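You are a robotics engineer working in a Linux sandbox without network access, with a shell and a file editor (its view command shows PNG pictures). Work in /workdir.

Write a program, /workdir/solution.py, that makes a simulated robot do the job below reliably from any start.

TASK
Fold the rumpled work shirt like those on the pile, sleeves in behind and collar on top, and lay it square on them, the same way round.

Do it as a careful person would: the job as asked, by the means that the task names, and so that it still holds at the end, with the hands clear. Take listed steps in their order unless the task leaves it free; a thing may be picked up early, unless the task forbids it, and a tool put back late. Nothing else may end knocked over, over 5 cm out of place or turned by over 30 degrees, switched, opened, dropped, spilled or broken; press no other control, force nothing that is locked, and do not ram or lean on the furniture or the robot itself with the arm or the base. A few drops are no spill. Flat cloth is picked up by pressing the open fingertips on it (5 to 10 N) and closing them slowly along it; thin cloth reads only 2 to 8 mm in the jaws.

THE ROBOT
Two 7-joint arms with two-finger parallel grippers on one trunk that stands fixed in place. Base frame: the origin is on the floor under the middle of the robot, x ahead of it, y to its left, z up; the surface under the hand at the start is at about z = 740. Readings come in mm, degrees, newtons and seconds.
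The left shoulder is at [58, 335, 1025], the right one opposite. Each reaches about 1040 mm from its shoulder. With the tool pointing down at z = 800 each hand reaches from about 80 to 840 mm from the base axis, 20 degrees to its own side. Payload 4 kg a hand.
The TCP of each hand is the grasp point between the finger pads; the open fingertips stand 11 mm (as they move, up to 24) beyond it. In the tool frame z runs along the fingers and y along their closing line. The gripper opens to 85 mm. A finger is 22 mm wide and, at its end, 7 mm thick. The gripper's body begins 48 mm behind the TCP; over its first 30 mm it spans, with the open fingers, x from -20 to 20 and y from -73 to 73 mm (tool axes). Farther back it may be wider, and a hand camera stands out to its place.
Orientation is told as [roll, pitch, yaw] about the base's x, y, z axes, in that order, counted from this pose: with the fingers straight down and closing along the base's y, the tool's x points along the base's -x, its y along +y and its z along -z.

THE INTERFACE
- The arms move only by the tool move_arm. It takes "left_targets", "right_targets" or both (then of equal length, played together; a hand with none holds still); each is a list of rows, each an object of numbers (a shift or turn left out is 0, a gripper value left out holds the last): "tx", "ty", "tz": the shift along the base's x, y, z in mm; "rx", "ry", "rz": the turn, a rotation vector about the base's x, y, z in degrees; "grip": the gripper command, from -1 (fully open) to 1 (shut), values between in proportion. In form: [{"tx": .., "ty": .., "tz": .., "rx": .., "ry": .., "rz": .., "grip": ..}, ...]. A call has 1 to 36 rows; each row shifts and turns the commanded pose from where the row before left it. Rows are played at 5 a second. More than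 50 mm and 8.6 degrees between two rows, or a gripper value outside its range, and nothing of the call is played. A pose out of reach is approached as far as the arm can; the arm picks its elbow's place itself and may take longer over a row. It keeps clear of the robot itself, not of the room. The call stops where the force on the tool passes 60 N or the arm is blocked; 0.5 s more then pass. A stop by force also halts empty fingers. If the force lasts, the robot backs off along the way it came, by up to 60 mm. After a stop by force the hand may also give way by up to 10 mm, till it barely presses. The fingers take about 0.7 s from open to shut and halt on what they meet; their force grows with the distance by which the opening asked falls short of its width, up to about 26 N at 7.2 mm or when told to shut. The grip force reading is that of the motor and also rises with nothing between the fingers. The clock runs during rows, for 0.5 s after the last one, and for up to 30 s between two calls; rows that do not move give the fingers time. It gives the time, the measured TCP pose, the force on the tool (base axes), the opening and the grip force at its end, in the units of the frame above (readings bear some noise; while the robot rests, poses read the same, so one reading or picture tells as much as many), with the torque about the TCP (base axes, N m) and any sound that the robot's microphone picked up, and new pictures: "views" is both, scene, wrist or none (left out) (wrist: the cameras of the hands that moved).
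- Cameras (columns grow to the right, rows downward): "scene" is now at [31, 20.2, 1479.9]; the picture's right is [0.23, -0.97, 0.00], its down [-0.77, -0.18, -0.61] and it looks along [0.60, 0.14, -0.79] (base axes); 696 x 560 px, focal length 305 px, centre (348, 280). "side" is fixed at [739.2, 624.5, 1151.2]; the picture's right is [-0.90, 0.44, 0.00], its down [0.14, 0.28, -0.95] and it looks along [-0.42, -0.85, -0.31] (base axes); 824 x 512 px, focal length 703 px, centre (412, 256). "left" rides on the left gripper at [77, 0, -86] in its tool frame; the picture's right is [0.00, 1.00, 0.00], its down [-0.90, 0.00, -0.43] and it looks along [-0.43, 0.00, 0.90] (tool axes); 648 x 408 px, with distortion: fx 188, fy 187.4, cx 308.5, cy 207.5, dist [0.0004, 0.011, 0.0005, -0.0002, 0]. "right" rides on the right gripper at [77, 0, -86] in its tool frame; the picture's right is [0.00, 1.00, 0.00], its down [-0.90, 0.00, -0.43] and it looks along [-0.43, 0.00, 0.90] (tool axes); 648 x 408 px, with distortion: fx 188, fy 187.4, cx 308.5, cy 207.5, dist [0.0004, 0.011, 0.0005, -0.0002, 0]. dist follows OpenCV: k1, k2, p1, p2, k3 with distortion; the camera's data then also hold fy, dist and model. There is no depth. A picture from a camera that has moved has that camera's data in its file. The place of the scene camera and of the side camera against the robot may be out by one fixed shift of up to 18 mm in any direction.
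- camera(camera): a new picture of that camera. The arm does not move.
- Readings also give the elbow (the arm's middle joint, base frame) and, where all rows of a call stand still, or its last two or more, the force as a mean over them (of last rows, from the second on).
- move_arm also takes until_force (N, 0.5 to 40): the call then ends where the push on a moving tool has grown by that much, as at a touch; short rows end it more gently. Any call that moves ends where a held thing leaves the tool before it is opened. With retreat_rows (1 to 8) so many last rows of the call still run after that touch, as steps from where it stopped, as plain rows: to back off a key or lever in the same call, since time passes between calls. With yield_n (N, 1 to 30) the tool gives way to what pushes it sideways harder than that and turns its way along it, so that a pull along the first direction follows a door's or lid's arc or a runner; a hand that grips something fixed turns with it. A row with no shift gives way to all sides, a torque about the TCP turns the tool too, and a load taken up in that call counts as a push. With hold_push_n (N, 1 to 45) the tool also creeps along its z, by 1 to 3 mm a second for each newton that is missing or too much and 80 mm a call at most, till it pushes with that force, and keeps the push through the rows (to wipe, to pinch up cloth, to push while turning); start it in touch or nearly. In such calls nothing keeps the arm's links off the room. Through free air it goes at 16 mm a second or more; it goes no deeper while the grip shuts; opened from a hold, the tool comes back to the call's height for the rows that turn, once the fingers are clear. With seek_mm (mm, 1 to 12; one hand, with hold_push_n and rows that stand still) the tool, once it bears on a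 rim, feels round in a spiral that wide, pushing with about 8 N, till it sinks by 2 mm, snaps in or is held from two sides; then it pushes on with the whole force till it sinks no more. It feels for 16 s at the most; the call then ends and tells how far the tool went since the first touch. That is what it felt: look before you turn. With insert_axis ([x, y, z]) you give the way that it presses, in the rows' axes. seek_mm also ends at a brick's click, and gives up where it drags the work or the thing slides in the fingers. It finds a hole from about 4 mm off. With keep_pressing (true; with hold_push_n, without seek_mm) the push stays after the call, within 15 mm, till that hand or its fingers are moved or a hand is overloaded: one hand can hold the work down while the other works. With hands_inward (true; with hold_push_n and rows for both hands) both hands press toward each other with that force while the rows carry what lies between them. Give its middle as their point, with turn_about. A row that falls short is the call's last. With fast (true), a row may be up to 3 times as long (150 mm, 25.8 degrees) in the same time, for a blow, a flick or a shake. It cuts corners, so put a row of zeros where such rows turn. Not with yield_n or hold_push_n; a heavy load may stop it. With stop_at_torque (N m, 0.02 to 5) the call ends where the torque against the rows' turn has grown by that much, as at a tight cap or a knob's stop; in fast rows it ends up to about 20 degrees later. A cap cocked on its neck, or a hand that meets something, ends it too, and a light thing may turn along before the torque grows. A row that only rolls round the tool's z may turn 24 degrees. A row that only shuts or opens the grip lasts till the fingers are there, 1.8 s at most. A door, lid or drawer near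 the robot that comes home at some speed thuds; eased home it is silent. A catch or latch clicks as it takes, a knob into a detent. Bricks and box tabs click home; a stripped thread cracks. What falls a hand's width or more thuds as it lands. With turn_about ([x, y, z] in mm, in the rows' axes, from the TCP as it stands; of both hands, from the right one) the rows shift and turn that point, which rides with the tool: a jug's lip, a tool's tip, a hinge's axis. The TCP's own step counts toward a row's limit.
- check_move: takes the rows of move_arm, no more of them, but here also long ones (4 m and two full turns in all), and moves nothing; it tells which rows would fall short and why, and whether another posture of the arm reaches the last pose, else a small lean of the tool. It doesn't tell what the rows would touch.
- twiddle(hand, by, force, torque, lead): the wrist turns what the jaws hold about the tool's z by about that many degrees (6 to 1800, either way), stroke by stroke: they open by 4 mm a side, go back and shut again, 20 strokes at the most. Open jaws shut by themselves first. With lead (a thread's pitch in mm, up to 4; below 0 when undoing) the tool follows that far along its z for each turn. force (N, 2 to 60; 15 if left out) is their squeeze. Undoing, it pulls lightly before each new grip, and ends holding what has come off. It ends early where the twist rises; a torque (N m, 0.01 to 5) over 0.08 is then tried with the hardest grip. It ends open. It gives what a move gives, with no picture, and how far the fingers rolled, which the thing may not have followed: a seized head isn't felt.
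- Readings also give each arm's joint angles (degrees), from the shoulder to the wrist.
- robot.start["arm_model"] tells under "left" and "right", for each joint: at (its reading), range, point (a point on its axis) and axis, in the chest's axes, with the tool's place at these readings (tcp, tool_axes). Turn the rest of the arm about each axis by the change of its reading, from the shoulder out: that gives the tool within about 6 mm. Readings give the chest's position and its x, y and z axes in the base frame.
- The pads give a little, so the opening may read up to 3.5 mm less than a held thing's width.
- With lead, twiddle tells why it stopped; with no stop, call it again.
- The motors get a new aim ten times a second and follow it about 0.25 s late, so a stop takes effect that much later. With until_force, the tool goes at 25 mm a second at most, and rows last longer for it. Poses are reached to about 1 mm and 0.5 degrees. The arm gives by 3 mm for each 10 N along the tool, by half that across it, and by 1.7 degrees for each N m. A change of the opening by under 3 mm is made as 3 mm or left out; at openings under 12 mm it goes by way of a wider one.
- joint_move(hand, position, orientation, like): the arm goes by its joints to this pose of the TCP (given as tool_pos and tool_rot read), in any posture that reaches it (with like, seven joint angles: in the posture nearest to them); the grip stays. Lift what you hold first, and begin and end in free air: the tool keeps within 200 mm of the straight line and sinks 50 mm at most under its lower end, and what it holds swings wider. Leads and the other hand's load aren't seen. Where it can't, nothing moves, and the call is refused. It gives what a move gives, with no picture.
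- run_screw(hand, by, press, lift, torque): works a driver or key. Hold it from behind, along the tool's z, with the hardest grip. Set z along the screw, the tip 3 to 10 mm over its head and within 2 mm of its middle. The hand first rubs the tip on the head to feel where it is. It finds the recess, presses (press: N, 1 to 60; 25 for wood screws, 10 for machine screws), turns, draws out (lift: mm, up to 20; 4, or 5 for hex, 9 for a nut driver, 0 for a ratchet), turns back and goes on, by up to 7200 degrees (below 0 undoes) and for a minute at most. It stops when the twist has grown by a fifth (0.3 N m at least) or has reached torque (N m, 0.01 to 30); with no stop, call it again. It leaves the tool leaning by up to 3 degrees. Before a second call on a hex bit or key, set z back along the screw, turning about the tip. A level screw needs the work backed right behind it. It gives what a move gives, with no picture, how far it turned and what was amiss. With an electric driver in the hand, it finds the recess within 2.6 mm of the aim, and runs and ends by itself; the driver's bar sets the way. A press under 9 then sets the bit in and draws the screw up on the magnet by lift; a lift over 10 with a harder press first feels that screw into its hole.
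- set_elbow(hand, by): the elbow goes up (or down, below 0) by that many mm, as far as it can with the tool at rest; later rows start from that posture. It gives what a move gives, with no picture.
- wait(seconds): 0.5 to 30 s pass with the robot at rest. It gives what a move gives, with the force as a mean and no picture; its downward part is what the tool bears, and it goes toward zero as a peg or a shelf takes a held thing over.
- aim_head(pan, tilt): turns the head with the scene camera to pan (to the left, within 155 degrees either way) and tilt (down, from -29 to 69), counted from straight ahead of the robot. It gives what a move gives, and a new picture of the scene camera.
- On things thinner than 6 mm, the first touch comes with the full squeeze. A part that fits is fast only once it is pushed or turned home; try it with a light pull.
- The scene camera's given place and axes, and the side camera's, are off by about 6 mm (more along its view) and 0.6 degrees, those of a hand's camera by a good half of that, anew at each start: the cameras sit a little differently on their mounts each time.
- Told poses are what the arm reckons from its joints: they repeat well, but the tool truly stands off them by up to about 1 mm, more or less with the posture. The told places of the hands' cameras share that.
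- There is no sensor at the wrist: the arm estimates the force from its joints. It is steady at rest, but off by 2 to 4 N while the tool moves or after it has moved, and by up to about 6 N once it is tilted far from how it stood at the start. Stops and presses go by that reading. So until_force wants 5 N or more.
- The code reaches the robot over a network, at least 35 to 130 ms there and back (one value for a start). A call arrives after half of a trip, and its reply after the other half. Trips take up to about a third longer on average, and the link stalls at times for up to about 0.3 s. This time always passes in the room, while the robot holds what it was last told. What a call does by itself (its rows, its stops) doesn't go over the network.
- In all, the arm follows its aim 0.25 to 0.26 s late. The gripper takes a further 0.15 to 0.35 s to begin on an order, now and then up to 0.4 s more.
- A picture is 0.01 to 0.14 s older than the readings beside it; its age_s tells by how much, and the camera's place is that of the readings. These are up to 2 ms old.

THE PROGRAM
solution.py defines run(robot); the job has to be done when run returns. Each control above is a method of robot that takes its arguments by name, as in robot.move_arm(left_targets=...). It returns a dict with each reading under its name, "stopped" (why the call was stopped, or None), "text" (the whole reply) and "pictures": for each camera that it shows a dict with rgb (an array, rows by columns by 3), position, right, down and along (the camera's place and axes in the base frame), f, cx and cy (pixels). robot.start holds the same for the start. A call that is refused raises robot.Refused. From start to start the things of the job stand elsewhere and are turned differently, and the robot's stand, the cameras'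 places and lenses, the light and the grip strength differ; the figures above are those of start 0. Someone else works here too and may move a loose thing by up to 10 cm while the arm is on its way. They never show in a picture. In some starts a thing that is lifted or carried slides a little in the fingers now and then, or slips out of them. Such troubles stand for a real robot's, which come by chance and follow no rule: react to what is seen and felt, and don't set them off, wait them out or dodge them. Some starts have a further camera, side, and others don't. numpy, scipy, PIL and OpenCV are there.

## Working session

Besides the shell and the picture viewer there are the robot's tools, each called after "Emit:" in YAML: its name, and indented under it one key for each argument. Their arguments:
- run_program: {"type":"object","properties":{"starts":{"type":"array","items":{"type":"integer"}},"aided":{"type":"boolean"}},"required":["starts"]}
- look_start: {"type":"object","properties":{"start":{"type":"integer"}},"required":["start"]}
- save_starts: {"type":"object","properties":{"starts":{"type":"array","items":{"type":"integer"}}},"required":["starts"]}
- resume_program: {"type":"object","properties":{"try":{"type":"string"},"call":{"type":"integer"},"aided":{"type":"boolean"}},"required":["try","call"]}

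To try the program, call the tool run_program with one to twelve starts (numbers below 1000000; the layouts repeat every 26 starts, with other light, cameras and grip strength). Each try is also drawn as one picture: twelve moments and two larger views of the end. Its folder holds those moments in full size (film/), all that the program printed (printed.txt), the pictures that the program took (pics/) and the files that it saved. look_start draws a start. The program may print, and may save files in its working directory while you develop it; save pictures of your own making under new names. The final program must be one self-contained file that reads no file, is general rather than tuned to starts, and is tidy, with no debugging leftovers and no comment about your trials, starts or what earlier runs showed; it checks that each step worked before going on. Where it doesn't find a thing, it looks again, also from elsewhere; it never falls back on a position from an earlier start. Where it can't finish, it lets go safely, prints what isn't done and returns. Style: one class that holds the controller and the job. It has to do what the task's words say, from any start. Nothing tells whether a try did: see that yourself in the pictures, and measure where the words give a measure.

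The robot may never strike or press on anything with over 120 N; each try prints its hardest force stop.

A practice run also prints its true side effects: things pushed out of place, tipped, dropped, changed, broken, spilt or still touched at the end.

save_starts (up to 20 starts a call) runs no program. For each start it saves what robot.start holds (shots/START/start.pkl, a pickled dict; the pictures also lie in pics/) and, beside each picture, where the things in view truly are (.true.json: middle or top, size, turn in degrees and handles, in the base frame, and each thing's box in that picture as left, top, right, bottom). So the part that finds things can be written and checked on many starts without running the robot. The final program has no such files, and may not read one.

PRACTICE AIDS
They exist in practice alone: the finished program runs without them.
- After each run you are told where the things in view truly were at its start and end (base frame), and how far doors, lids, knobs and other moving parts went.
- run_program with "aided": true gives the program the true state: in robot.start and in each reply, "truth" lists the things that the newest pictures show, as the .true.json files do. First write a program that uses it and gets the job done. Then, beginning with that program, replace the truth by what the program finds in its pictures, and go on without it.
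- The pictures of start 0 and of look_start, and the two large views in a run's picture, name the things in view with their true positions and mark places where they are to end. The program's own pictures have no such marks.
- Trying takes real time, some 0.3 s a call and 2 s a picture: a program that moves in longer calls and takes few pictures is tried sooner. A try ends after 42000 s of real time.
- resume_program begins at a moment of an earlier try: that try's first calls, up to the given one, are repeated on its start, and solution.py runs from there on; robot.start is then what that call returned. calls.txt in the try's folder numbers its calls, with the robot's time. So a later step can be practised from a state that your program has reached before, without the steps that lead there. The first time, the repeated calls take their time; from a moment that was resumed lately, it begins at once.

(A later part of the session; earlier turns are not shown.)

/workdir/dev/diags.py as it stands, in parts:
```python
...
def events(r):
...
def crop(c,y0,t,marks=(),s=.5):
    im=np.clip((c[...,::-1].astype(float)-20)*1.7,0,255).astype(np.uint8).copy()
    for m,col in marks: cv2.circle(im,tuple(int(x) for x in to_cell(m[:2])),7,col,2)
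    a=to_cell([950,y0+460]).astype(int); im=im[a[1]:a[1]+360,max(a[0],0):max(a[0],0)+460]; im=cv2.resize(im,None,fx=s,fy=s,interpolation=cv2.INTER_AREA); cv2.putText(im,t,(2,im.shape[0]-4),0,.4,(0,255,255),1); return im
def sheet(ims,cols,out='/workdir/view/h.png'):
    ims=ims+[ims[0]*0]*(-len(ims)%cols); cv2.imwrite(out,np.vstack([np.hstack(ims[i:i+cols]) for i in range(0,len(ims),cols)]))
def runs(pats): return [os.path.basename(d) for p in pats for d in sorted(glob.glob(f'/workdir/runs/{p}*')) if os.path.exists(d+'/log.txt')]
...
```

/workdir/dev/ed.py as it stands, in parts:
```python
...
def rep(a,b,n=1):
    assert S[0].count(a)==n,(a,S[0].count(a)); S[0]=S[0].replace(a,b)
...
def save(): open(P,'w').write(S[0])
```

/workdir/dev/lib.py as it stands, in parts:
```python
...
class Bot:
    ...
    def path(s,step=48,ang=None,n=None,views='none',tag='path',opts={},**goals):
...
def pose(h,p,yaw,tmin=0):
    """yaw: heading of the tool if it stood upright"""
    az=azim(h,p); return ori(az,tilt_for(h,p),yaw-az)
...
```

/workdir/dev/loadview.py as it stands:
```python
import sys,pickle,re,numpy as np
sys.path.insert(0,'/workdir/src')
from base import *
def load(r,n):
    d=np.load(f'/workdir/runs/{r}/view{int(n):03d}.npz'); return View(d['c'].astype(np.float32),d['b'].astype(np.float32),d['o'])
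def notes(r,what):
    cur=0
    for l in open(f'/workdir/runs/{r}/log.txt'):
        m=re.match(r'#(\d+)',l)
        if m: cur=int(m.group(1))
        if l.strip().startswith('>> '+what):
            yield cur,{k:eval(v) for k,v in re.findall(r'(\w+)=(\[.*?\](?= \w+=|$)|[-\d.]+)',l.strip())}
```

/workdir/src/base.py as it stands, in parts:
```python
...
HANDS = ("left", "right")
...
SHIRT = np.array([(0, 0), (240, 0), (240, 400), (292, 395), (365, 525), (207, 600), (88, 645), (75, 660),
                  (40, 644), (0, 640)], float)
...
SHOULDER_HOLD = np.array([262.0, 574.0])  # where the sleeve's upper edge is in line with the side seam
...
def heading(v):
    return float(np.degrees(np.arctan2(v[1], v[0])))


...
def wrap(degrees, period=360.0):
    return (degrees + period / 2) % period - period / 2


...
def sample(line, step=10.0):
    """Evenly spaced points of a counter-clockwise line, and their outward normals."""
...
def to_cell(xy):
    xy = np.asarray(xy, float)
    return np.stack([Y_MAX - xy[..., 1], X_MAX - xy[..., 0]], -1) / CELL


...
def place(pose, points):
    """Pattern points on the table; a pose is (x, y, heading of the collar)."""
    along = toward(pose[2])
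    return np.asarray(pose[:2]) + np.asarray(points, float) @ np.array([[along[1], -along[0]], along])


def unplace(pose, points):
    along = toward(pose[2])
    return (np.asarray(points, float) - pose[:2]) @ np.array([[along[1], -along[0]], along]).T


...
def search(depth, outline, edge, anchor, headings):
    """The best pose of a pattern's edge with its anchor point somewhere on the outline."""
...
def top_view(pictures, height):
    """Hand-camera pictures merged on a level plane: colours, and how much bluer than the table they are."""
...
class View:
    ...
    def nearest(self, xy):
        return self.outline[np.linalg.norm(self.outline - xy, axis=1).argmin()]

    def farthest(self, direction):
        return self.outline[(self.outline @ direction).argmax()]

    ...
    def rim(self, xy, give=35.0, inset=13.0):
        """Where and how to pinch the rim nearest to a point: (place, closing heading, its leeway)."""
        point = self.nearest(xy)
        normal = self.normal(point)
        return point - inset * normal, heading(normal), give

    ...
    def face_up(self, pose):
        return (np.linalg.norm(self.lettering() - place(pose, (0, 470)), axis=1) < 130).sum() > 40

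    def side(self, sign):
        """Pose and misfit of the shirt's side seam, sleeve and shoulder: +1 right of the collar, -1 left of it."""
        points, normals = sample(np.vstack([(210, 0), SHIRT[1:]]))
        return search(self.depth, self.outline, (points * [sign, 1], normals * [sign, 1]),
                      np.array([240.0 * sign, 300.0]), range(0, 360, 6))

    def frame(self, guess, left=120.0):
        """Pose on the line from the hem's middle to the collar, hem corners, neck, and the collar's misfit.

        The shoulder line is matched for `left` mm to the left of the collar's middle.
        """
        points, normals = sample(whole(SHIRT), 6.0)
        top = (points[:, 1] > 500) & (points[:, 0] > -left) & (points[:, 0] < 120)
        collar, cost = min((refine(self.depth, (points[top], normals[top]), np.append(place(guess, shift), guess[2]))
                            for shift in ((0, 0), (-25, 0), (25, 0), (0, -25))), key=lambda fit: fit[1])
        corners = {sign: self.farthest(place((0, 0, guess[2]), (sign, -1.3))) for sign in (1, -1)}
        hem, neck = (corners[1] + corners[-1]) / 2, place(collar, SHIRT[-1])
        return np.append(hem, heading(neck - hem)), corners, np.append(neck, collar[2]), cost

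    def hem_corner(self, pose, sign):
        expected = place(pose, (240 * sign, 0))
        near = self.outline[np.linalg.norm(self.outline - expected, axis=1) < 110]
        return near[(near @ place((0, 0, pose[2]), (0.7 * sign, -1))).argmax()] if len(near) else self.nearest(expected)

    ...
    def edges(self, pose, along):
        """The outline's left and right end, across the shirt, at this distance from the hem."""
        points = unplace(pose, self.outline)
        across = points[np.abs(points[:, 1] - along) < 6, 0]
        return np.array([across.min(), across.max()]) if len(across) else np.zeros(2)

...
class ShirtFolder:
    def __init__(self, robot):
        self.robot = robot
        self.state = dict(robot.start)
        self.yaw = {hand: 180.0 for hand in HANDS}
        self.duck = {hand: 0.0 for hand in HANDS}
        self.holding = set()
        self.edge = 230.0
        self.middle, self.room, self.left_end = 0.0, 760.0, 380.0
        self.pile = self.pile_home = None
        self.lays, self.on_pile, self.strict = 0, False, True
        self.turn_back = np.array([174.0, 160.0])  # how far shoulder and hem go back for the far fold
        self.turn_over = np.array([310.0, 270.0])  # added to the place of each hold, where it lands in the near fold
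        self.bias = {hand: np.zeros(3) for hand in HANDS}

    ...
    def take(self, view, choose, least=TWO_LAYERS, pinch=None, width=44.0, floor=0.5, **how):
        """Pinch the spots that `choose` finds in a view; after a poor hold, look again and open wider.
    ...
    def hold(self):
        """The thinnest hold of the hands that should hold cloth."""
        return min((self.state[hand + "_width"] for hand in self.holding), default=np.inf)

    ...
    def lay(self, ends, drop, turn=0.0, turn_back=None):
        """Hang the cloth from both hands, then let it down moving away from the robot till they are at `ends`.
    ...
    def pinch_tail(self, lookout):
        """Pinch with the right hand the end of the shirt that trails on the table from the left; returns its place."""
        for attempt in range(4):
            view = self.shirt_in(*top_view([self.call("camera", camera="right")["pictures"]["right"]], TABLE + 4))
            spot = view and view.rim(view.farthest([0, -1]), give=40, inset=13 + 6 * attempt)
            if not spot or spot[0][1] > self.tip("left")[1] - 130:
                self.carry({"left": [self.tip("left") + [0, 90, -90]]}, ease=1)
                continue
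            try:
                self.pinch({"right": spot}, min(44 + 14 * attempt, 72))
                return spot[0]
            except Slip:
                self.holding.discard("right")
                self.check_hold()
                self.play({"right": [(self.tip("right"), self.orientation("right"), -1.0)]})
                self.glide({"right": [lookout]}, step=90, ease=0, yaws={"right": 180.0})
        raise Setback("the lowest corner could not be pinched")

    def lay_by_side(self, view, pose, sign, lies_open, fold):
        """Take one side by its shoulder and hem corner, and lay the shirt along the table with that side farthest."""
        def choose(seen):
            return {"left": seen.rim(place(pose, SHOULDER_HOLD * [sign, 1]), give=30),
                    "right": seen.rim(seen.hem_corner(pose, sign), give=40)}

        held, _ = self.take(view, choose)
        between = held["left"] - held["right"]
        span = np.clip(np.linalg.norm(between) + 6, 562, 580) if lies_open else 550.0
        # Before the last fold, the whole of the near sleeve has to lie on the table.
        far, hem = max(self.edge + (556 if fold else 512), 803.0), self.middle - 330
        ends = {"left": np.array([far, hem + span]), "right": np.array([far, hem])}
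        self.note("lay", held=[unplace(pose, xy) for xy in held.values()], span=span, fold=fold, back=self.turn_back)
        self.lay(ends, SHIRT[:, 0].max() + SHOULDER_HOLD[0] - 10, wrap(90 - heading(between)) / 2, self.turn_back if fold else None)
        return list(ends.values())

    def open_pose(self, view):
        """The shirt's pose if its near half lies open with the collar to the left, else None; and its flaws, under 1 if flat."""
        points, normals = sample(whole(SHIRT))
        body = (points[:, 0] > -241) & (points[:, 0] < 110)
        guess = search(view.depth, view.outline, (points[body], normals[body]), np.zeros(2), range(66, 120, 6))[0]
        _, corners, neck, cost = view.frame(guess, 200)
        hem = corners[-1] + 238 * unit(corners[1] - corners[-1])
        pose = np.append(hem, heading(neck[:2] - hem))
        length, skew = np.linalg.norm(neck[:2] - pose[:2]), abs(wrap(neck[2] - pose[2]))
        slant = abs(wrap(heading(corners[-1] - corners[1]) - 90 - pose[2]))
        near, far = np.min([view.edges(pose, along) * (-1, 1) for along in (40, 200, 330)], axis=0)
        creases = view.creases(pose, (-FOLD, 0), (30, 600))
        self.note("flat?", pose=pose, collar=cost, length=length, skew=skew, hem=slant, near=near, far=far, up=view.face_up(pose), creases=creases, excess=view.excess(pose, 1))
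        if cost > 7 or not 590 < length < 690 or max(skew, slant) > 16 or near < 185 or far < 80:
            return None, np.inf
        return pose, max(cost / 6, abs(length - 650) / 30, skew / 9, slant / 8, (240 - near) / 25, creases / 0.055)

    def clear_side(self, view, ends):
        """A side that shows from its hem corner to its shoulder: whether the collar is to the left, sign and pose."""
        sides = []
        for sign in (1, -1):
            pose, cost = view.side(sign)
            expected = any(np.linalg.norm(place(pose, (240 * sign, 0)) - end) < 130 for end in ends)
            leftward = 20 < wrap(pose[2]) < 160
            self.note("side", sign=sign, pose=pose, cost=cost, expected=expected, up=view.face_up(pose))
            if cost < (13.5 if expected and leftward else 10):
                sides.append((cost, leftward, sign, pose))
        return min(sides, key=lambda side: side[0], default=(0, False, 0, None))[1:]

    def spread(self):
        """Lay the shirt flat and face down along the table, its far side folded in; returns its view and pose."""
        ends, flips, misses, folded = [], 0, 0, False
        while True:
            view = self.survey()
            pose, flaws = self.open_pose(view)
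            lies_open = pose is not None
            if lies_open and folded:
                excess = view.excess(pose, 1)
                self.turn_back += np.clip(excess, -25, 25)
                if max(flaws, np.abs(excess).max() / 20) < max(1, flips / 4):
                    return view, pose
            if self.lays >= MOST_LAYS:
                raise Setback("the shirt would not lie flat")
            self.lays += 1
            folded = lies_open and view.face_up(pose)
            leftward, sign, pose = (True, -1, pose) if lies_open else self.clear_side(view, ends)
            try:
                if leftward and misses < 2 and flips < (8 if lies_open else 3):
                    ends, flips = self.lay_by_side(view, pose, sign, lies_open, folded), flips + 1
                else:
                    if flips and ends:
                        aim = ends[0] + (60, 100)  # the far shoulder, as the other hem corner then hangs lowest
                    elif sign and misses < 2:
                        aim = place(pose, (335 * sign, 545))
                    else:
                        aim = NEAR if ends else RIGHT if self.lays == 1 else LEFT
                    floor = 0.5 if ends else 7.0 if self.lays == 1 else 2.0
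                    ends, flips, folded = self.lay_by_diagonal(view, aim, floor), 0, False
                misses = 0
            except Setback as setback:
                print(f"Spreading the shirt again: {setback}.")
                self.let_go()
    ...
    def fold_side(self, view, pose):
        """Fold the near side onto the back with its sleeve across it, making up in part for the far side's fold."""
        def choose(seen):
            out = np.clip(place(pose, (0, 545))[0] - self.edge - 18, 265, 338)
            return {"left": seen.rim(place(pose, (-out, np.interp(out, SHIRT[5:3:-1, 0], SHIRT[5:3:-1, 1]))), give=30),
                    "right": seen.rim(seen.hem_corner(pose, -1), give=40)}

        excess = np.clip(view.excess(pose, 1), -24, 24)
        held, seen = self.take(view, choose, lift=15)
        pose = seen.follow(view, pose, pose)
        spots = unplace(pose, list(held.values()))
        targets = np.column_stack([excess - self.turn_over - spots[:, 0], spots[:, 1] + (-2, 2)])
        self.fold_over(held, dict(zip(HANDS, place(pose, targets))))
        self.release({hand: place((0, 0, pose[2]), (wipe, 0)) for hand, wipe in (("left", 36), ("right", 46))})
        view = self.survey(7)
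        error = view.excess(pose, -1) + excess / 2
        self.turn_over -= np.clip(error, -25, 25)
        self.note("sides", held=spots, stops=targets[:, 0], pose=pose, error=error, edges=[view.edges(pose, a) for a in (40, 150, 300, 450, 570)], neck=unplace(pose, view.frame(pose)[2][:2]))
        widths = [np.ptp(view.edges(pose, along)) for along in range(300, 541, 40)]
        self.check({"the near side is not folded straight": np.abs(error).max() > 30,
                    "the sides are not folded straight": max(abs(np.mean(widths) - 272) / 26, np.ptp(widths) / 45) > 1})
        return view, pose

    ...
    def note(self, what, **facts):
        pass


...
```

```bash
cd /workdir; ls runs/024_start73/pics | grep right.png | tr '\n' ' '; cat dev/zoom.py; grep -n "camera" runs/024_start73/calls.txt | head
```

```text
000_right.png 005_right.png 006_right.png 007_right.png 009_right.png 011_right.png 017_right.png 022_right.png 023_right.png 039_right.png 040_right.png 052_right.png 060_right.png 062_right.png 074_right.png 083_right.png 090_right.png 097_right.png 110_right.png 111_right.png 121_right.png 123_right.png 130_right.png 131_right.png 142_right.png 150_right.png 151_right.png 162_right.png 163_right.png # zoom.py out cols scale files... : crop around the shirt outline stored in viewNNN.npz
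import sys,cv2,numpy as np
sys.path.insert(0,'/workdir/src'); from base import to_cell
out,cols,sc=sys.argv[1],int(sys.argv[2]),float(sys.argv[3]); ims=[]
for f in sys.argv[4:]:
    r,n=f.split('/'); d=np.load(f'/workdir/runs/{r}/view{int(n):03d}.npz'); c=to_cell(d['o']); a,b=np.maximum(c.min(0)-15,0).astype(int),(c.max(0)+15).astype(int)
    im=np.clip((d['c'][a[1]:b[1],a[0]:b[0],::-1].astype(float)-20)*1.6,0,255).astype(np.uint8); im=cv2.resize(im,None,fx=sc,fy=sc,interpolation=cv2.INTER_CUBIC)
    cv2.putText(im,f.replace('_start','.'),(4,14),0,.45,(0,255,255),1); ims.append(im)
sys.path.insert(0,'/workdir/dev'); from montage import montage
cv2.imwrite(f'/workdir/view/{out}.png',montage(ims,cols))
39:39 96.3 s camera
57:57 139.8 s camera
65:65 151.3 s camera
71:71 160.4 s camera
77:77 170.8 s camera
98:98 222.5 s camera
100:100 224.0 s camera
118:118 267.2 s camera
```

```bash
cd /workdir; cat > /tmp/t.py <<'E'
import sys,json,cv2,numpy as np
sys.path.insert(0,'/workdir/src'); from base import *
ims=[]
for n,p in (('060',(483,-209)),('074',(482,-219)),('090',(482,-222))):
    f=f'/workdir/runs/024_start73/pics/{n}_right.png'; j=json.load(open(f[:-4]+'.json')); pic={q:np.array(j[q],float) for q in('position','right','down','along','dist')}; pic.update(f=j['f'],fy=j['fy'],cx=j['cx'],cy=j['cy'],rgb=cv2.imread(f)[...,::-1])
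    im=np.clip((top_view([pic],744)[0][...,::-1]-20)*1.6,0,255).astype(np.uint8).copy(); cv2.circle(im,tuple(int(x) for x in to_cell(p)),5,(0,0,255),1)
    a=to_cell([750,100]).astype(int); ims.append(cv2.resize(im[a[1]:a[1]+240,a[0]:a[0]+260],None,fx=2,fy=2,interpolation=cv2.INTER_CUBIC))
cv2.imwrite('/workdir/view/h.png',np.hstack(ims))
E
python /tmp/t.py
```

```text
(no output)
```

View /workdir/view/h.png

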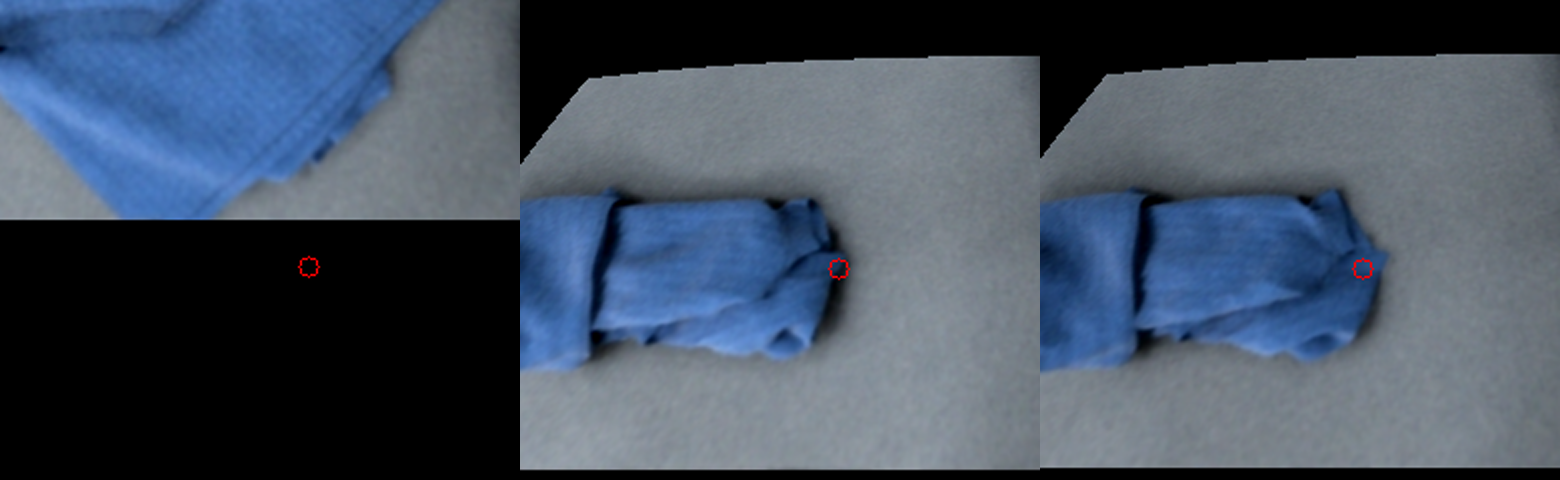

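```bash
cd /workdir; cat > /tmp/t.py <<'E'
import sys; sys.path.insert(0,'/workdir/dev')
from diags import *
ims=[]
edge=sample(np.array([(-240,280),(-240,0),(230,0)],float))
for r in runs('016 020 021 022 023 024'.split()):
    for e in events(r):
        if e['kind']!='D': continue
        v=load(r,e['after']); pose,cost=search(v.depth,v.outline,edge,np.array([-240.,0]),range(-24,85,6))
        if cost>14: continue
        H=place(pose,(-240,0)); L=v.nearest(e['ends'][0]+(40,30)); u=unplace(pose,v.outline); hem=u[np.abs(u[:,1])<45,0].max()+240
        s=[v.side(k)[1] for k in(1,-1)]
        t=f"{r[1:3]}_{r[9:]}/{e['after']} c{cost:.0f} h{pose[2]:.0f} hem{hem:.0f}"
        print(t,'L',unplace(pose,L).round(),'d',np.linalg.norm(L-H).round(),'side',np.round(s))
        ims.append((cost,crop(v.colours,e['mid'],t,[(H,(0,255,0)),(L,(0,0,255))])))
sheet([i for c,i in sorted(ims,key=lambda x:x[0])],7)
E
python /tmp/t.py
```

```text
16_21/49 c13 h76 hem447 L [ 40. 598.] d 660.0 side [25. 13.]
16_21/119 c11 h66 hem576 L [ 28. 605.] d 662.0 side [26.  6.]
16_22/51 c14 h78 hem472 L [ 77. 582.] d 663.0 side [25.  9.]
20_21/49 c14 h79 hem467 L [ 79. 575.] d 657.0 side [25. 11.]
20_22/47 c3 h3 hem460 L [-366.  448.] d 465.0 side [16. 22.]
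20_22/65 c12 h23 hem384 L [-346.  521.] d 532.0 side [ 5. 27.]
20_22/86 c14 h65 hem619 L [ 70. 660.] d 729.0 side [22.  5.]
20_3/64 c4 h48 hem465 L [-296.  507.] d 510.0 side [15. 23.]
20_3/105 c4 h-1 hem485 L [-370.  495.] d 512.0 side [14. 12.]
20_3/155 c14 h81 hem508 L [165. 551.] d 684.0 side [20.  4.]
20_6/47 c11 h1 hem608 L [-241.  243.] d 243.0 side [ 6. 17.]
20_6/67 c8 h33 hem623 L [-246.  439.] d 439.0 side [18. 14.]
20_6/86 c6 h30 hem604 L [-224.  485.] d 485.0 side [10. 12.]
21_1/49 c14 h77 hem470 L [ 67. 585.] d 660.0 side [25. 10.]
21_21/49 c13 h77 hem477 L [ 66. 582.] d 658.0 side [25.  6.]
21_6/65 c11 h83 hem441 L [146. 629.] d 738.0 side [25. 10.]
21_6/140 c8 h52 hem536 L [-51. 484.] d 519.0 side [13. 14.]
21_6/167 c3 h1 hem459 L [-382.  506.] d 525.0 side [15. 14.]
22_27/50 c14 h79 hem466 L [ 83. 582.] d 666.0 side [24. 10.]
22_27/167 c12 h45 hem406 L [-234.  589.] d 590.0 side [ 8. 24.]
22_27/186 c4 h38 hem484 L [-323.  553.] d 559.0 side [13. 22.]
22_32/67 c11 h77 hem474 L [ 89. 611.] d 693.0 side [26.  7.]
22_32/128 c13 h61 hem387 L [-210.  638.] d 638.0 side [23. 25.]
22_32/148 c7 h90 hem479 L [244. 561.] d 741.0 side [ 6. 12.]
22_32/192 c2 h65 hem472 L [-92. 678.] d 694.0 side [13.  9.]
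22_36/49 c10 h-8 hem588 L [-255.  227.] d 227.0 side [ 5. 18.]
22_36/67 c13 h78 hem445 L [ 63. 649.] d 716.0 side [26. 11.]
22_38/47 c12 h2 hem572 L [-253.  226.] d 227.0 side [12. 22.]
22_38/68 c13 h33 hem530 L [-259.  506.] d 506.0 side [21. 28.]
22_38/89 c3 h-0 hem478 L [-338.  508.] d 517.0 side [11. 14.]
22_38/109 c14 h12 hem386 L [-347.  498.] d 509.0 side [ 6. 26.]
22_38/129 c2 h1 hem487 L [-352.  524.] d 536.0 side [14. 13.]
22_38/151 c14 h18 hem398 L [-322.  510.] d 516.0 side [ 7. 26.]
22_38/171 c3 h12 hem476 L [-347.  538.] d 548.0 side [12. 15.]
22_51/58 c12 h62 hem567 L [ 26. 598.] d 654.0 side [27. 13.]
23_34/45 c7 h47 hem476 L [-142.  510.] d 519.0 side [24. 17.]
23_34/61 c13 h23 hem389 L [-317.  548.] d 554.0 side [ 3. 23.]
23_34/78 c12 h73 hem559 L [109. 626.] d 717.0 side [22.  3.]
23_37/47 c5 h51 hem453 L [-135.  511.] d 522.0 side [22. 22.]
23_37/64 c3 h40 hem595 L [-209.  468.] d 469.0 side [24. 15.]
23_37/81 c12 h38 hem584 L [-225.  510.] d 510.0 side [23. 25.]
23_37/120 c13 h81 hem480 L [ 92. 606.] d 691.0 side [25.  7.]
23_37/147 c14 h68 hem613 L [ 88. 637.] d 716.0 side [20.  5.]
23_47/67 c14 h48 hem518 L [-157.  436.] d 444.0 side [19. 14.]
23_47/87 c13 h83 hem494 L [190. 595.] d 734.0 side [21.  4.]
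23_47/117 c13 h60 hem575 L [-25. 619.] d 655.0 side [25. 11.]
23_47/146 c10 h54 hem575 L [-77. 599.] d 621.0 side [24. 14.]
23_47/165 c10 h52 hem589 L [-68. 588.] d 612.0 side [25. 17.]
23_53/63 c13 h24 hem388 L [-325.  545.] d 551.0 side [ 3. 24.]
23_53/82 c10 h53 hem456 L [-204.  547.] d 549.0 side [24. 21.]
23_53/101 c11 h74 hem589 L [162. 579.] d 705.0 side [17.  5.]
23_58/67 c11 h81 hem484 L [159. 612.] d 731.0 side [22.  5.]
23_58/162 c7 h63 hem395 L [-181.  664.] d 667.0 side [14. 17.]
23_58/181 c12 h83 hem487 L [147. 608.] d 721.0 side [18.  5.]
23_64/67 c13 h83 hem477 L [137. 626.] d 731.0 side [25.  7.]
24_44/50 c4 h43 hem485 L [-248.  536.] d 536.0 side [15. 24.]
24_44/69 c12 h35 hem559 L [-256.  580.] d 580.0 side [15. 27.]
24_44/90 c2 h-2 hem486 L [-364.  524.] d 539.0 side [12. 12.]
24_44/139 c12 h29 hem574 L [-276.  513.] d 515.0 side [22. 24.]
24_60/45 c14 h77 hem465 L [ 92. 565.] d 655.0 side [24.  9.]
24_72/47 c3 h46 hem470 L [-241.  547.] d 547.0 side [15. 24.]
24_72/66 c13 h15 hem385 L [-332.  553.] d 560.0 side [ 3. 23.]
24_72/83 c7 h51 hem437 L [-275.  573.] d 574.0 side [18. 25.]
24_73/47 c6 h44 hem473 L [-268.  527.] d 527.0 side [14. 25.]
24_90/97 c2 h72 hem472 L [  2. 682.] d 724.0 side [13.  9.]
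```

View /workdir/view/h.png

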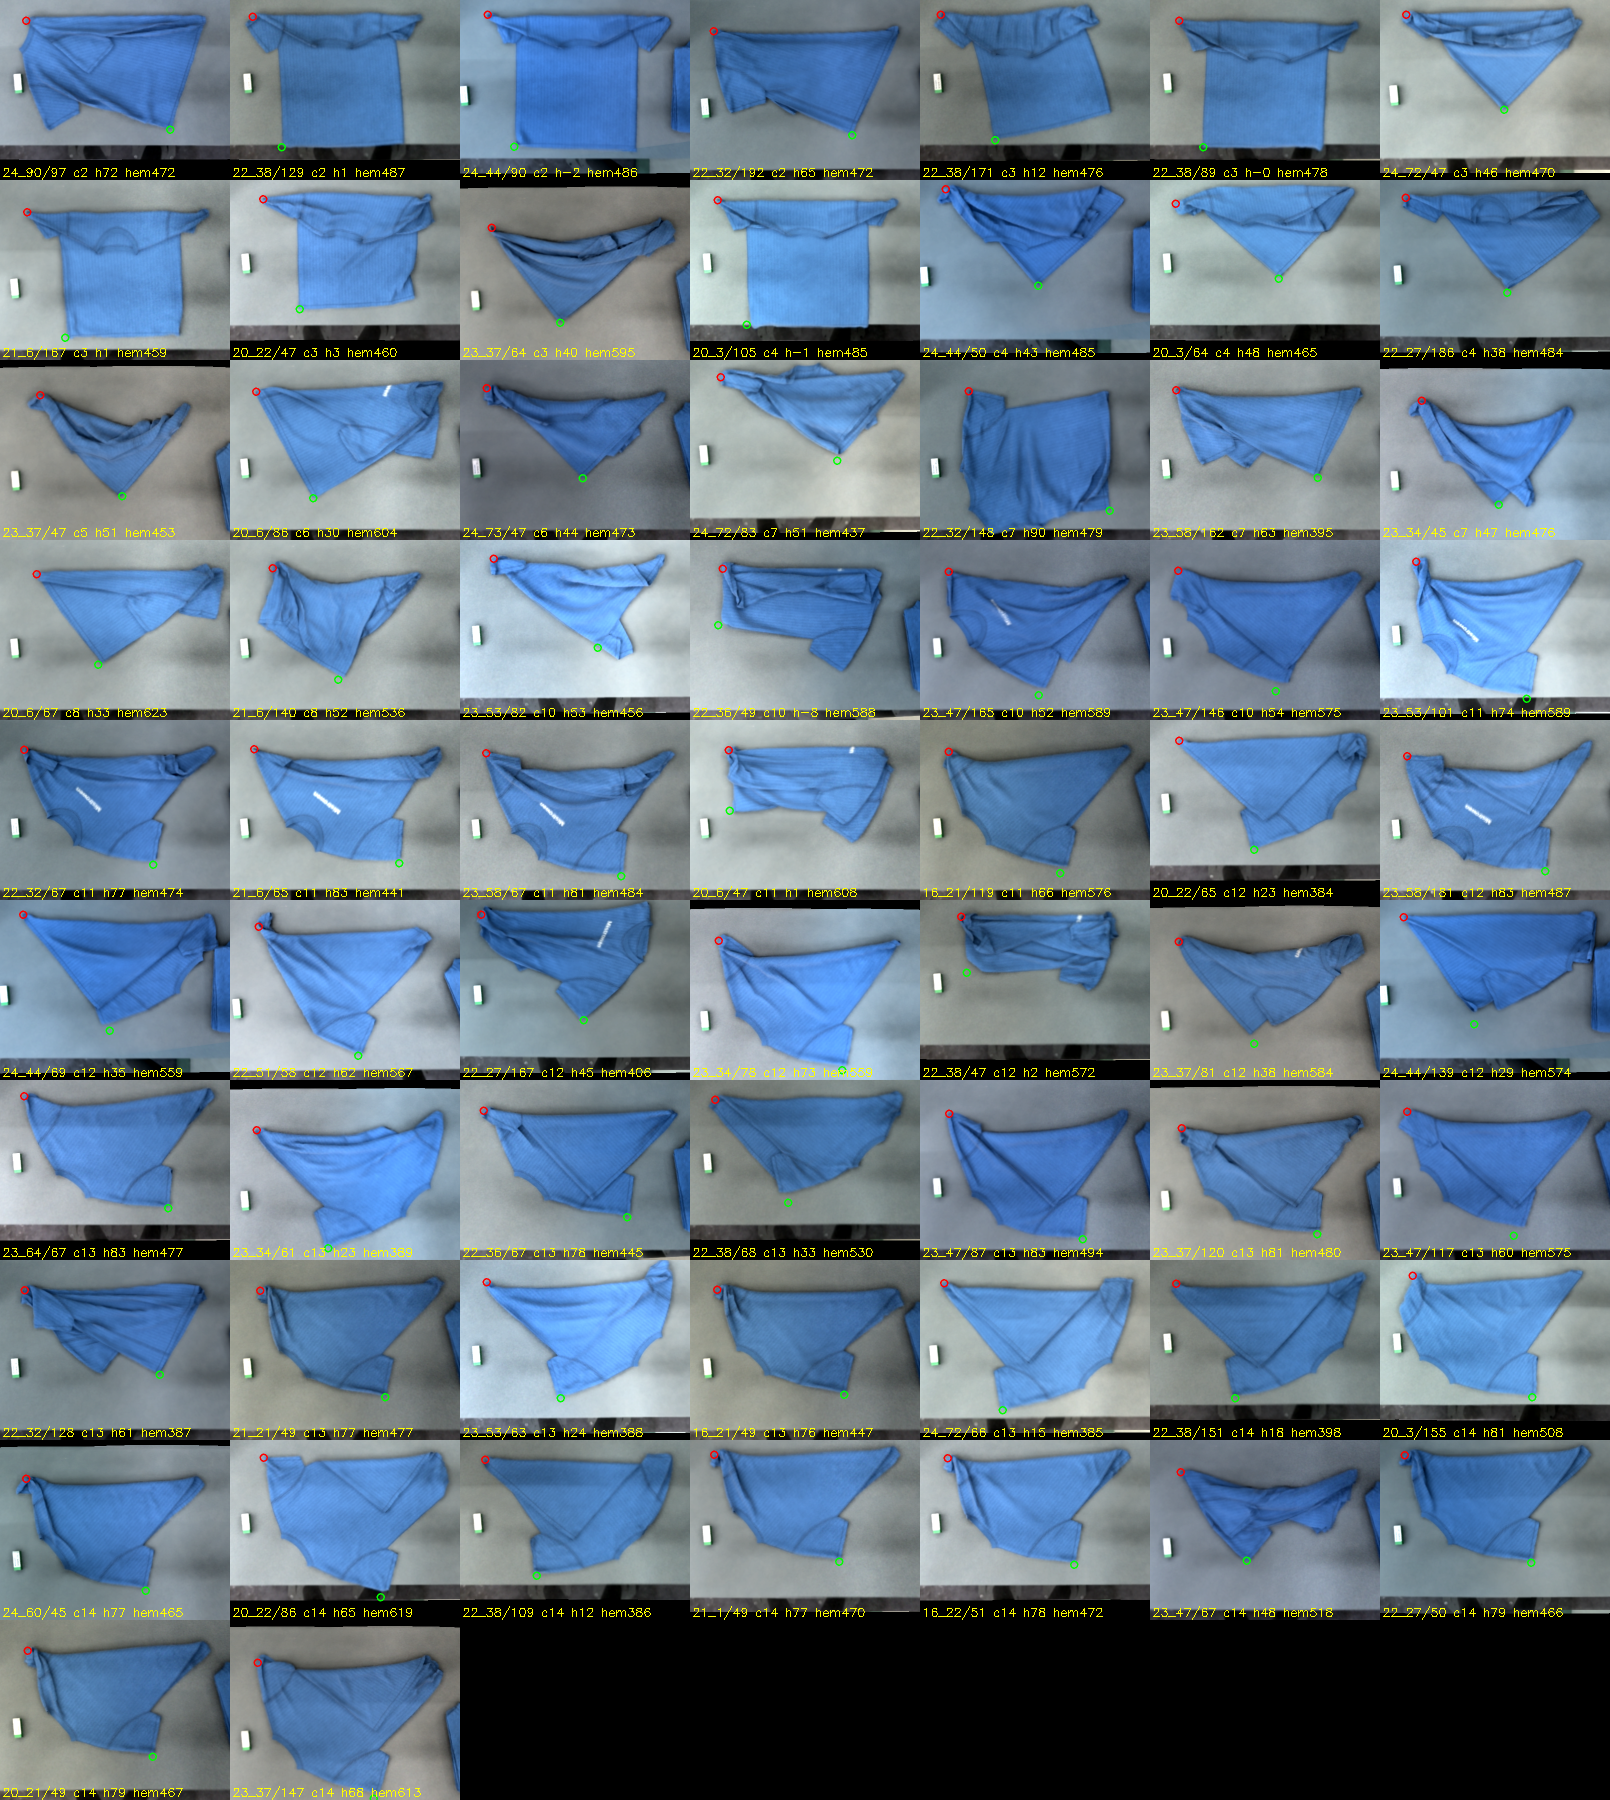

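```bash
cd /workdir; sed -n 30,60p dev/folds.py; python dev/folds.py h 024_start90/0 024_start72/0 024_start79/0 024_start60/0; grep -A8 -B6 '>> sides' runs/024_start90/log.txt | grep -E '^#' | cut -c1-170 | head -12
```

```text
    N=list(notes(r,'sides'))
    for w in which:
        n,k=N[int(w)]; xy=place(np.array(k['pose']),np.dstack([A,B]).reshape(-1,2)).reshape(A.shape+(2,))
        c=max(x for x in sc if x<n and sc[x][1]=='fold_over'); before=max(v for v in views if v<c)
        ims+=[grid(top(r,before,xy),f'{r} {before}'),grid(scene(r,sc[c][0],xy),f'arc {c} stops {k["stops"]}'),grid(top(r,n,xy),f'after {n}')]
  cv2.imwrite(f'/workdir/view/{sys.argv[1]}.png',montage(ims,3))
#153 [363.4|5353] fold_over<fold_side(12) L[695, 251, 763] w4.5 t0 F3 j3,7:13,-39 R[674, -242, 755] w2.6 t0 F2 j3,7:18,-43 
#154 [366.1|5418] release<fold_side(5) L[731, 252, 852] w24.3 t0 F2 j3,7:13,-41 R[720, -241, 844] w23.7 t0 F1 j3,7:19,-46 
#155 [367.9|5423] scan<survey(3) L[734, 283, 1075] w85.1 t18 F3 j3,7:7,-2 R[735, -138, 1075] w85.1 t18 F2 j3,7:14,-14 
#156 [369.9|5428] scan<survey(3) L[522, 282, 1074] w85.1 t0 F2 j3,7:6,-4 R[519, -138, 1074] w85.1 t0 F1 j3,7:14,-17 
#157 [372.6|5432] let_go<start_over(1) L[521, 282, 1074] w50.6 t0 F2 j3,7:6,-4 R[519, -138, 1074] w85.1 t0 F1 j3,7:14,-17 
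#158 [373.8|5434] let_go<start_over(1) L[521, 282, 1074] w50.6 t0 F2 j3,7:6,-4 R[519, -138, 1074] w50.6 t0 F1 j3,7:14,-17 
#159 [374.9|5436] home<let_go(0) L[480, 290, 1078] w50.6 t0 F1 j3,7:-1,-5 R[519, -138, 1074] w50.6 t0 F1 j3,7:14,-17 
#160 [376.6|5439] home<let_go(0) L[480, 290, 1078] w50.6 t0 F1 j3,7:0,-5 R[480, -290, 1078] w50.6 t0 F0 j3,7:7,-3 
#161 [378.8|5444] scan<view_pile(4) L[480, 290, 1078] w50.6 t0 F0 j3,7:0,-5 R[521, -605, 1075] w85.1 t0 F3 j3,7:15,35 
#162 [380.8|5448] scan<view_pile(3) L[480, 290, 1078] w50.6 t0 F1 j3,7:0,-5 R[734, -609, 1076] w85.1 t19 F1 j3,7:13,26 
#163 [381.7|5449] raise_elbows<scan(0) L[480, 290, 1078] w50.6 t0 F1 j3,7:0,-5 R[733, -609, 1076] w85.1 t19 F1 j3,7:13,26  right hand out of reach, approached as far as t
```

View /workdir/view/h.png

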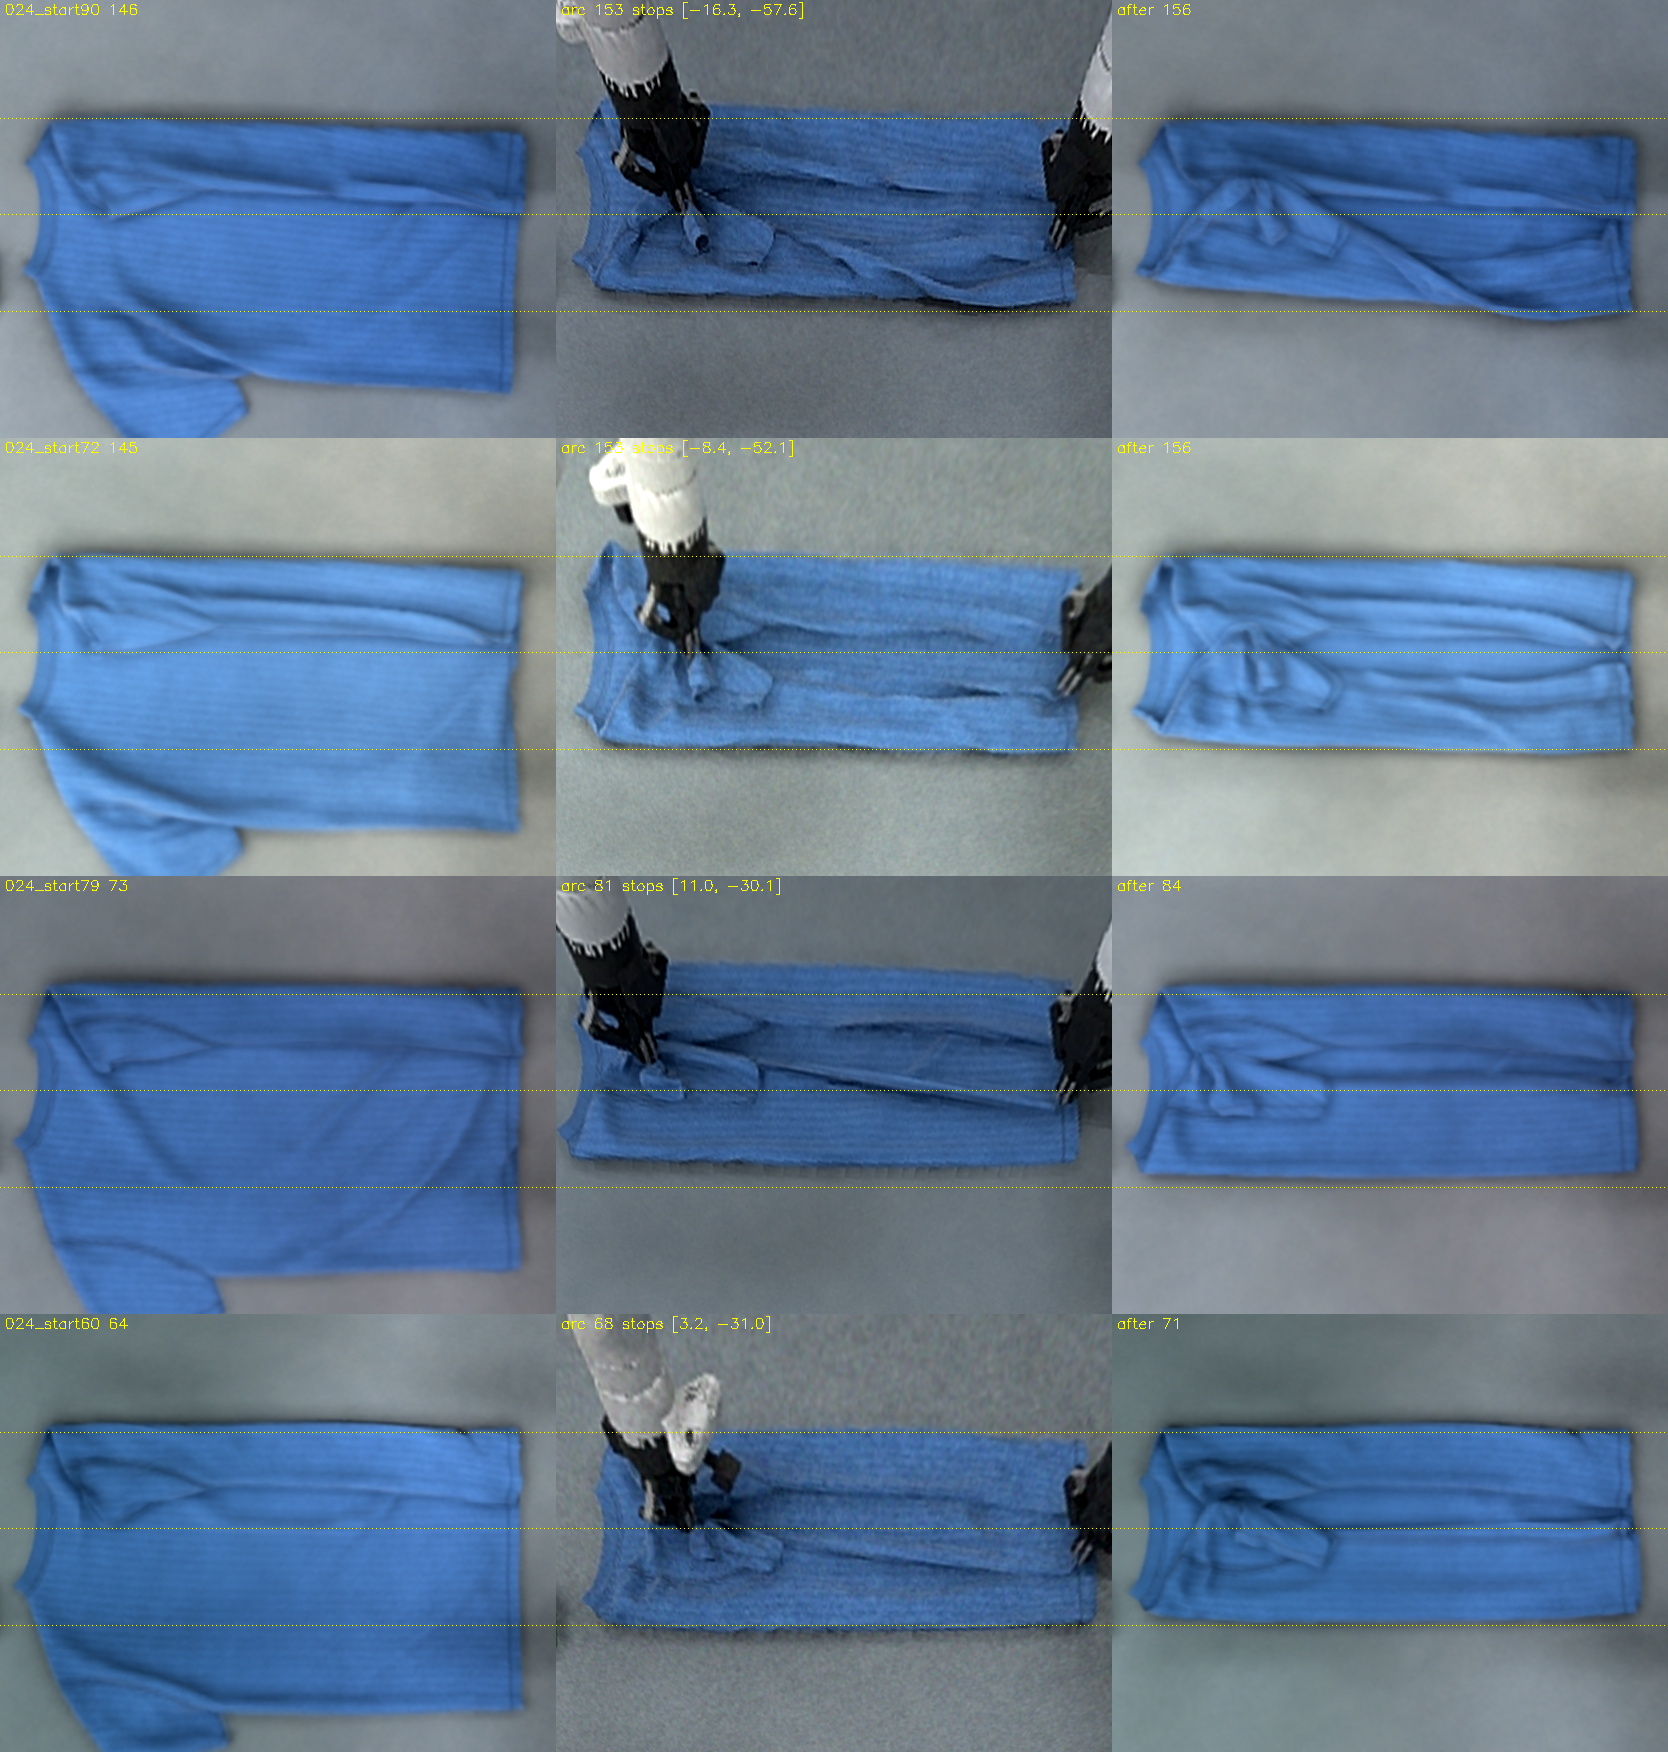

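```bash
cd /workdir; cat dev/ed.py; cat > /tmp/e.py <<'E'
import sys; sys.path.insert(0,'/workdir/dev')
from ed import *
rep('''    def frame(self, guess, left=120.0):''','''    def bare_hem(self):
        """Pose and misfit of the hem with the side seam that leads from its left corner away from the robot."""
        edge = sample(np.array([(-240, 280), (-240, 0), (230, 0)], float))
        pose, cost = search(self.depth, self.outline, edge, np.array([-240.0, 0.0]), range(-24, 85, 6))
        return pose, cost if self.edges(pose, 30)[1] < 280 else np.inf

    def frame(self, guess, left=120.0):''')
rep('inset=13 + 6 * attempt)','inset=13 + 11 * attempt)')
between('    def lay_by_side(self','    def open_pose(self','''    def lay_by_side(self, view, pose, hold, lies_open, fold):
        """Take one side by its upper `hold` and its hem corner, and lay the shirt along the table with that side farthest."""
        def choose(seen):
            places = place(pose, hold), seen.hem_corner(pose, np.sign(hold[0]))
            return {hand: seen.rim(np.maximum(xy, (self.edge + 22, -np.inf)), give)
                    for hand, xy, give in zip(HANDS, places, (30, 40))}

        held, _ = self.take(view, choose)
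        between = held["left"] - held["right"]
        by_sleeve = np.abs(hold[1] - SHOULDER_HOLD[1]) > 1
        span = np.clip(np.linalg.norm(between) + 6, *((562, 580) if lies_open else (515 if by_sleeve else 550, 550)))
        # Before the last fold, the whole of the near sleeve has to lie on the table.
        far, hem = max(self.edge + (556 if fold else 512), 803.0), self.middle - 330
        ends = {"left": np.array([far + 70 * by_sleeve, hem + span]), "right": np.array([far, hem])}
        self.note("lay", held=[unplace(pose, xy) for xy in held.values()], span=span, fold=fold, back=self.turn_back)
        self.lay(ends, SHIRT[:, 0].max() + SHOULDER_HOLD[0] - 10, wrap(90 - heading(between)) / 2, self.turn_back if fold else None)
        return list(ends.values())

''')
between('    def clear_side(self','    def spread(self','''    def clear_side(self, view, ends):
        """A side whose hem corner shows: whether the left hand can take its upper end, the pose, and that hold."""
        sides = []
        for sign in (1, -1):
            pose, cost = view.side(sign)
            expected = any(np.linalg.norm(place(pose, (240 * sign, 0)) - end) < 130 for end in ends)
            leftward = 20 < wrap(pose[2]) < 160
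            self.note("side", sign=sign, pose=pose, cost=cost, expected=expected, up=view.face_up(pose))
            if cost < (13.5 if expected and leftward else 10):
                sides.append((cost, leftward, pose, SHOULDER_HOLD * [sign, 1]))
        pose, cost = view.bare_hem()
        sleeve = unplace(pose, view.farthest(place((0, 0, pose[2]), (-0.7, 1))))
        self.note("hem", pose=pose, cost=min(cost, 99), sleeve=sleeve)
        if cost < 7.2 and 430 < sleeve[1] < 640:
            sides.append((cost + 3, True, pose, sleeve))
        return min(sides, key=lambda side: side[0], default=(0, False, None, None))[1:]

''')
rep('leftward, sign, pose = (True, -1, pose) if lies_open else self.clear_side(view, ends)','leftward, pose, hold = (True, pose, SHOULDER_HOLD * [-1, 1]) if lies_open else self.clear_side(view, ends)')
rep('self.lay_by_side(view, pose, sign, lies_open, folded)','self.lay_by_side(view, pose, hold, lies_open, folded)')
rep('''                    elif sign and misses < 2:
                        aim = place(pose, (335 * sign, 545))''','''                    elif pose is not None and misses < 2:
                        aim = place(pose, (np.copysign(335, hold[0]), 545))''')
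rep('np.array([174.0, 160.0])','np.array([181.0, 167.0])')
rep('np.array([310.0, 270.0])','np.array([324.0, 280.0])')
rep('''spots[:, 1] + (-2, 2)])''','''(max(spots[0, 1] - 2, 548), spots[1, 1] + 2)])''')
save()
E
python /tmp/e.py; cat dev/mock2.py | head -60
```

```text
P='/workdir/src/base.py'; S=[open(P).read()]
def rep(a,b,n=1):
    assert S[0].count(a)==n,(a,S[0].count(a)); S[0]=S[0].replace(a,b)
def between(a,b,new):
    s=S[0]; i=s.index(a); j=s.index(b,i); S[0]=s[:i]+new+s[j:]
def save(): open(P,'w').write(S[0])
"""kinematic dry run of the job with drawn shirt states: reach, joint limits, clearance between arms"""
import sys,os; sys.path[:0]=['/workdir/dev','/workdir/src','/workdir']
from mock import Mock,kin
from devbot import *
import solution
from dry import *
def segd(a,b,c,d):
    t=np.linspace(0,1,8)[:,None]; return np.linalg.norm((a+(b-a)*t)[:,None]-(c+(d-c)*t)[None],axis=-1).min()
class M(Mock):
    def caps(s,h):
        p,R,P,_=s.arm[h].fk(s.q[h]); f=lambda *v:p+R@np.array(v,float); g=22+s.st[h+'_width']*.4
        return [(P[1],P[3],50),(P[3],P[5],46),(P[5],f(0,0,-120),46),(f(0,-g,-65),f(0,g,-65),22),(f(77,-10,-90),f(77,10,-90),22),(f(0,0,-50),f(0,0,10),14)]
    def move_arm(s,left_targets=None,right_targets=None,**kw):
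        n=len(left_targets or right_targets); assert n<=36; text=''; best=(1e9,)
        for k in range(n):
            r=super().move_arm(left_targets and left_targets[k:k+1],right_targets and right_targets[k:k+1],**kw); s.st['t']-=.6
            if r['text'] and not text: text=f'row {k} '+r['text']
            A,B=s.caps('left'),s.caps('right')
            best=min(best,min((segd(a[0],a[1],b[0],b[1])-a[2]-b[2],k,i,j) for i,a in enumerate(A) for j,b in enumerate(B)))
        if best[0]<45: text+=f'CLOSE {best[0]:.0f} {best[1:]}\n'
        j7=max(abs(s.q[h][k]) for h in s.q for k in(0,2,4,6))
        if j7>150: text+=f'CLOSE j7 {j7:.0f}\n'
        return s.out(.6,text)
for i in (map(int,sys.argv[1:]) if sys.argv[1:] else LAY):
    d=f'/tmp/mock_start{i}'; os.makedirs(d,exist_ok=True); os.chdir(d)
    if os.path.exists('log.txt'): os.remove('log.txt')
    m=M(i); b=D(m); b.setup(i)
    solution.job(b,solution.V.get(i,{})); print('==',i,'t',round(m.st['t']),'middle',round(b.middle),flush=True); os.system("grep -E 'reach|CLOSE|SETB' log.txt | sed 's/ w[0-9.]* / /g; s/ F0//g' | cut -c1-230")
```

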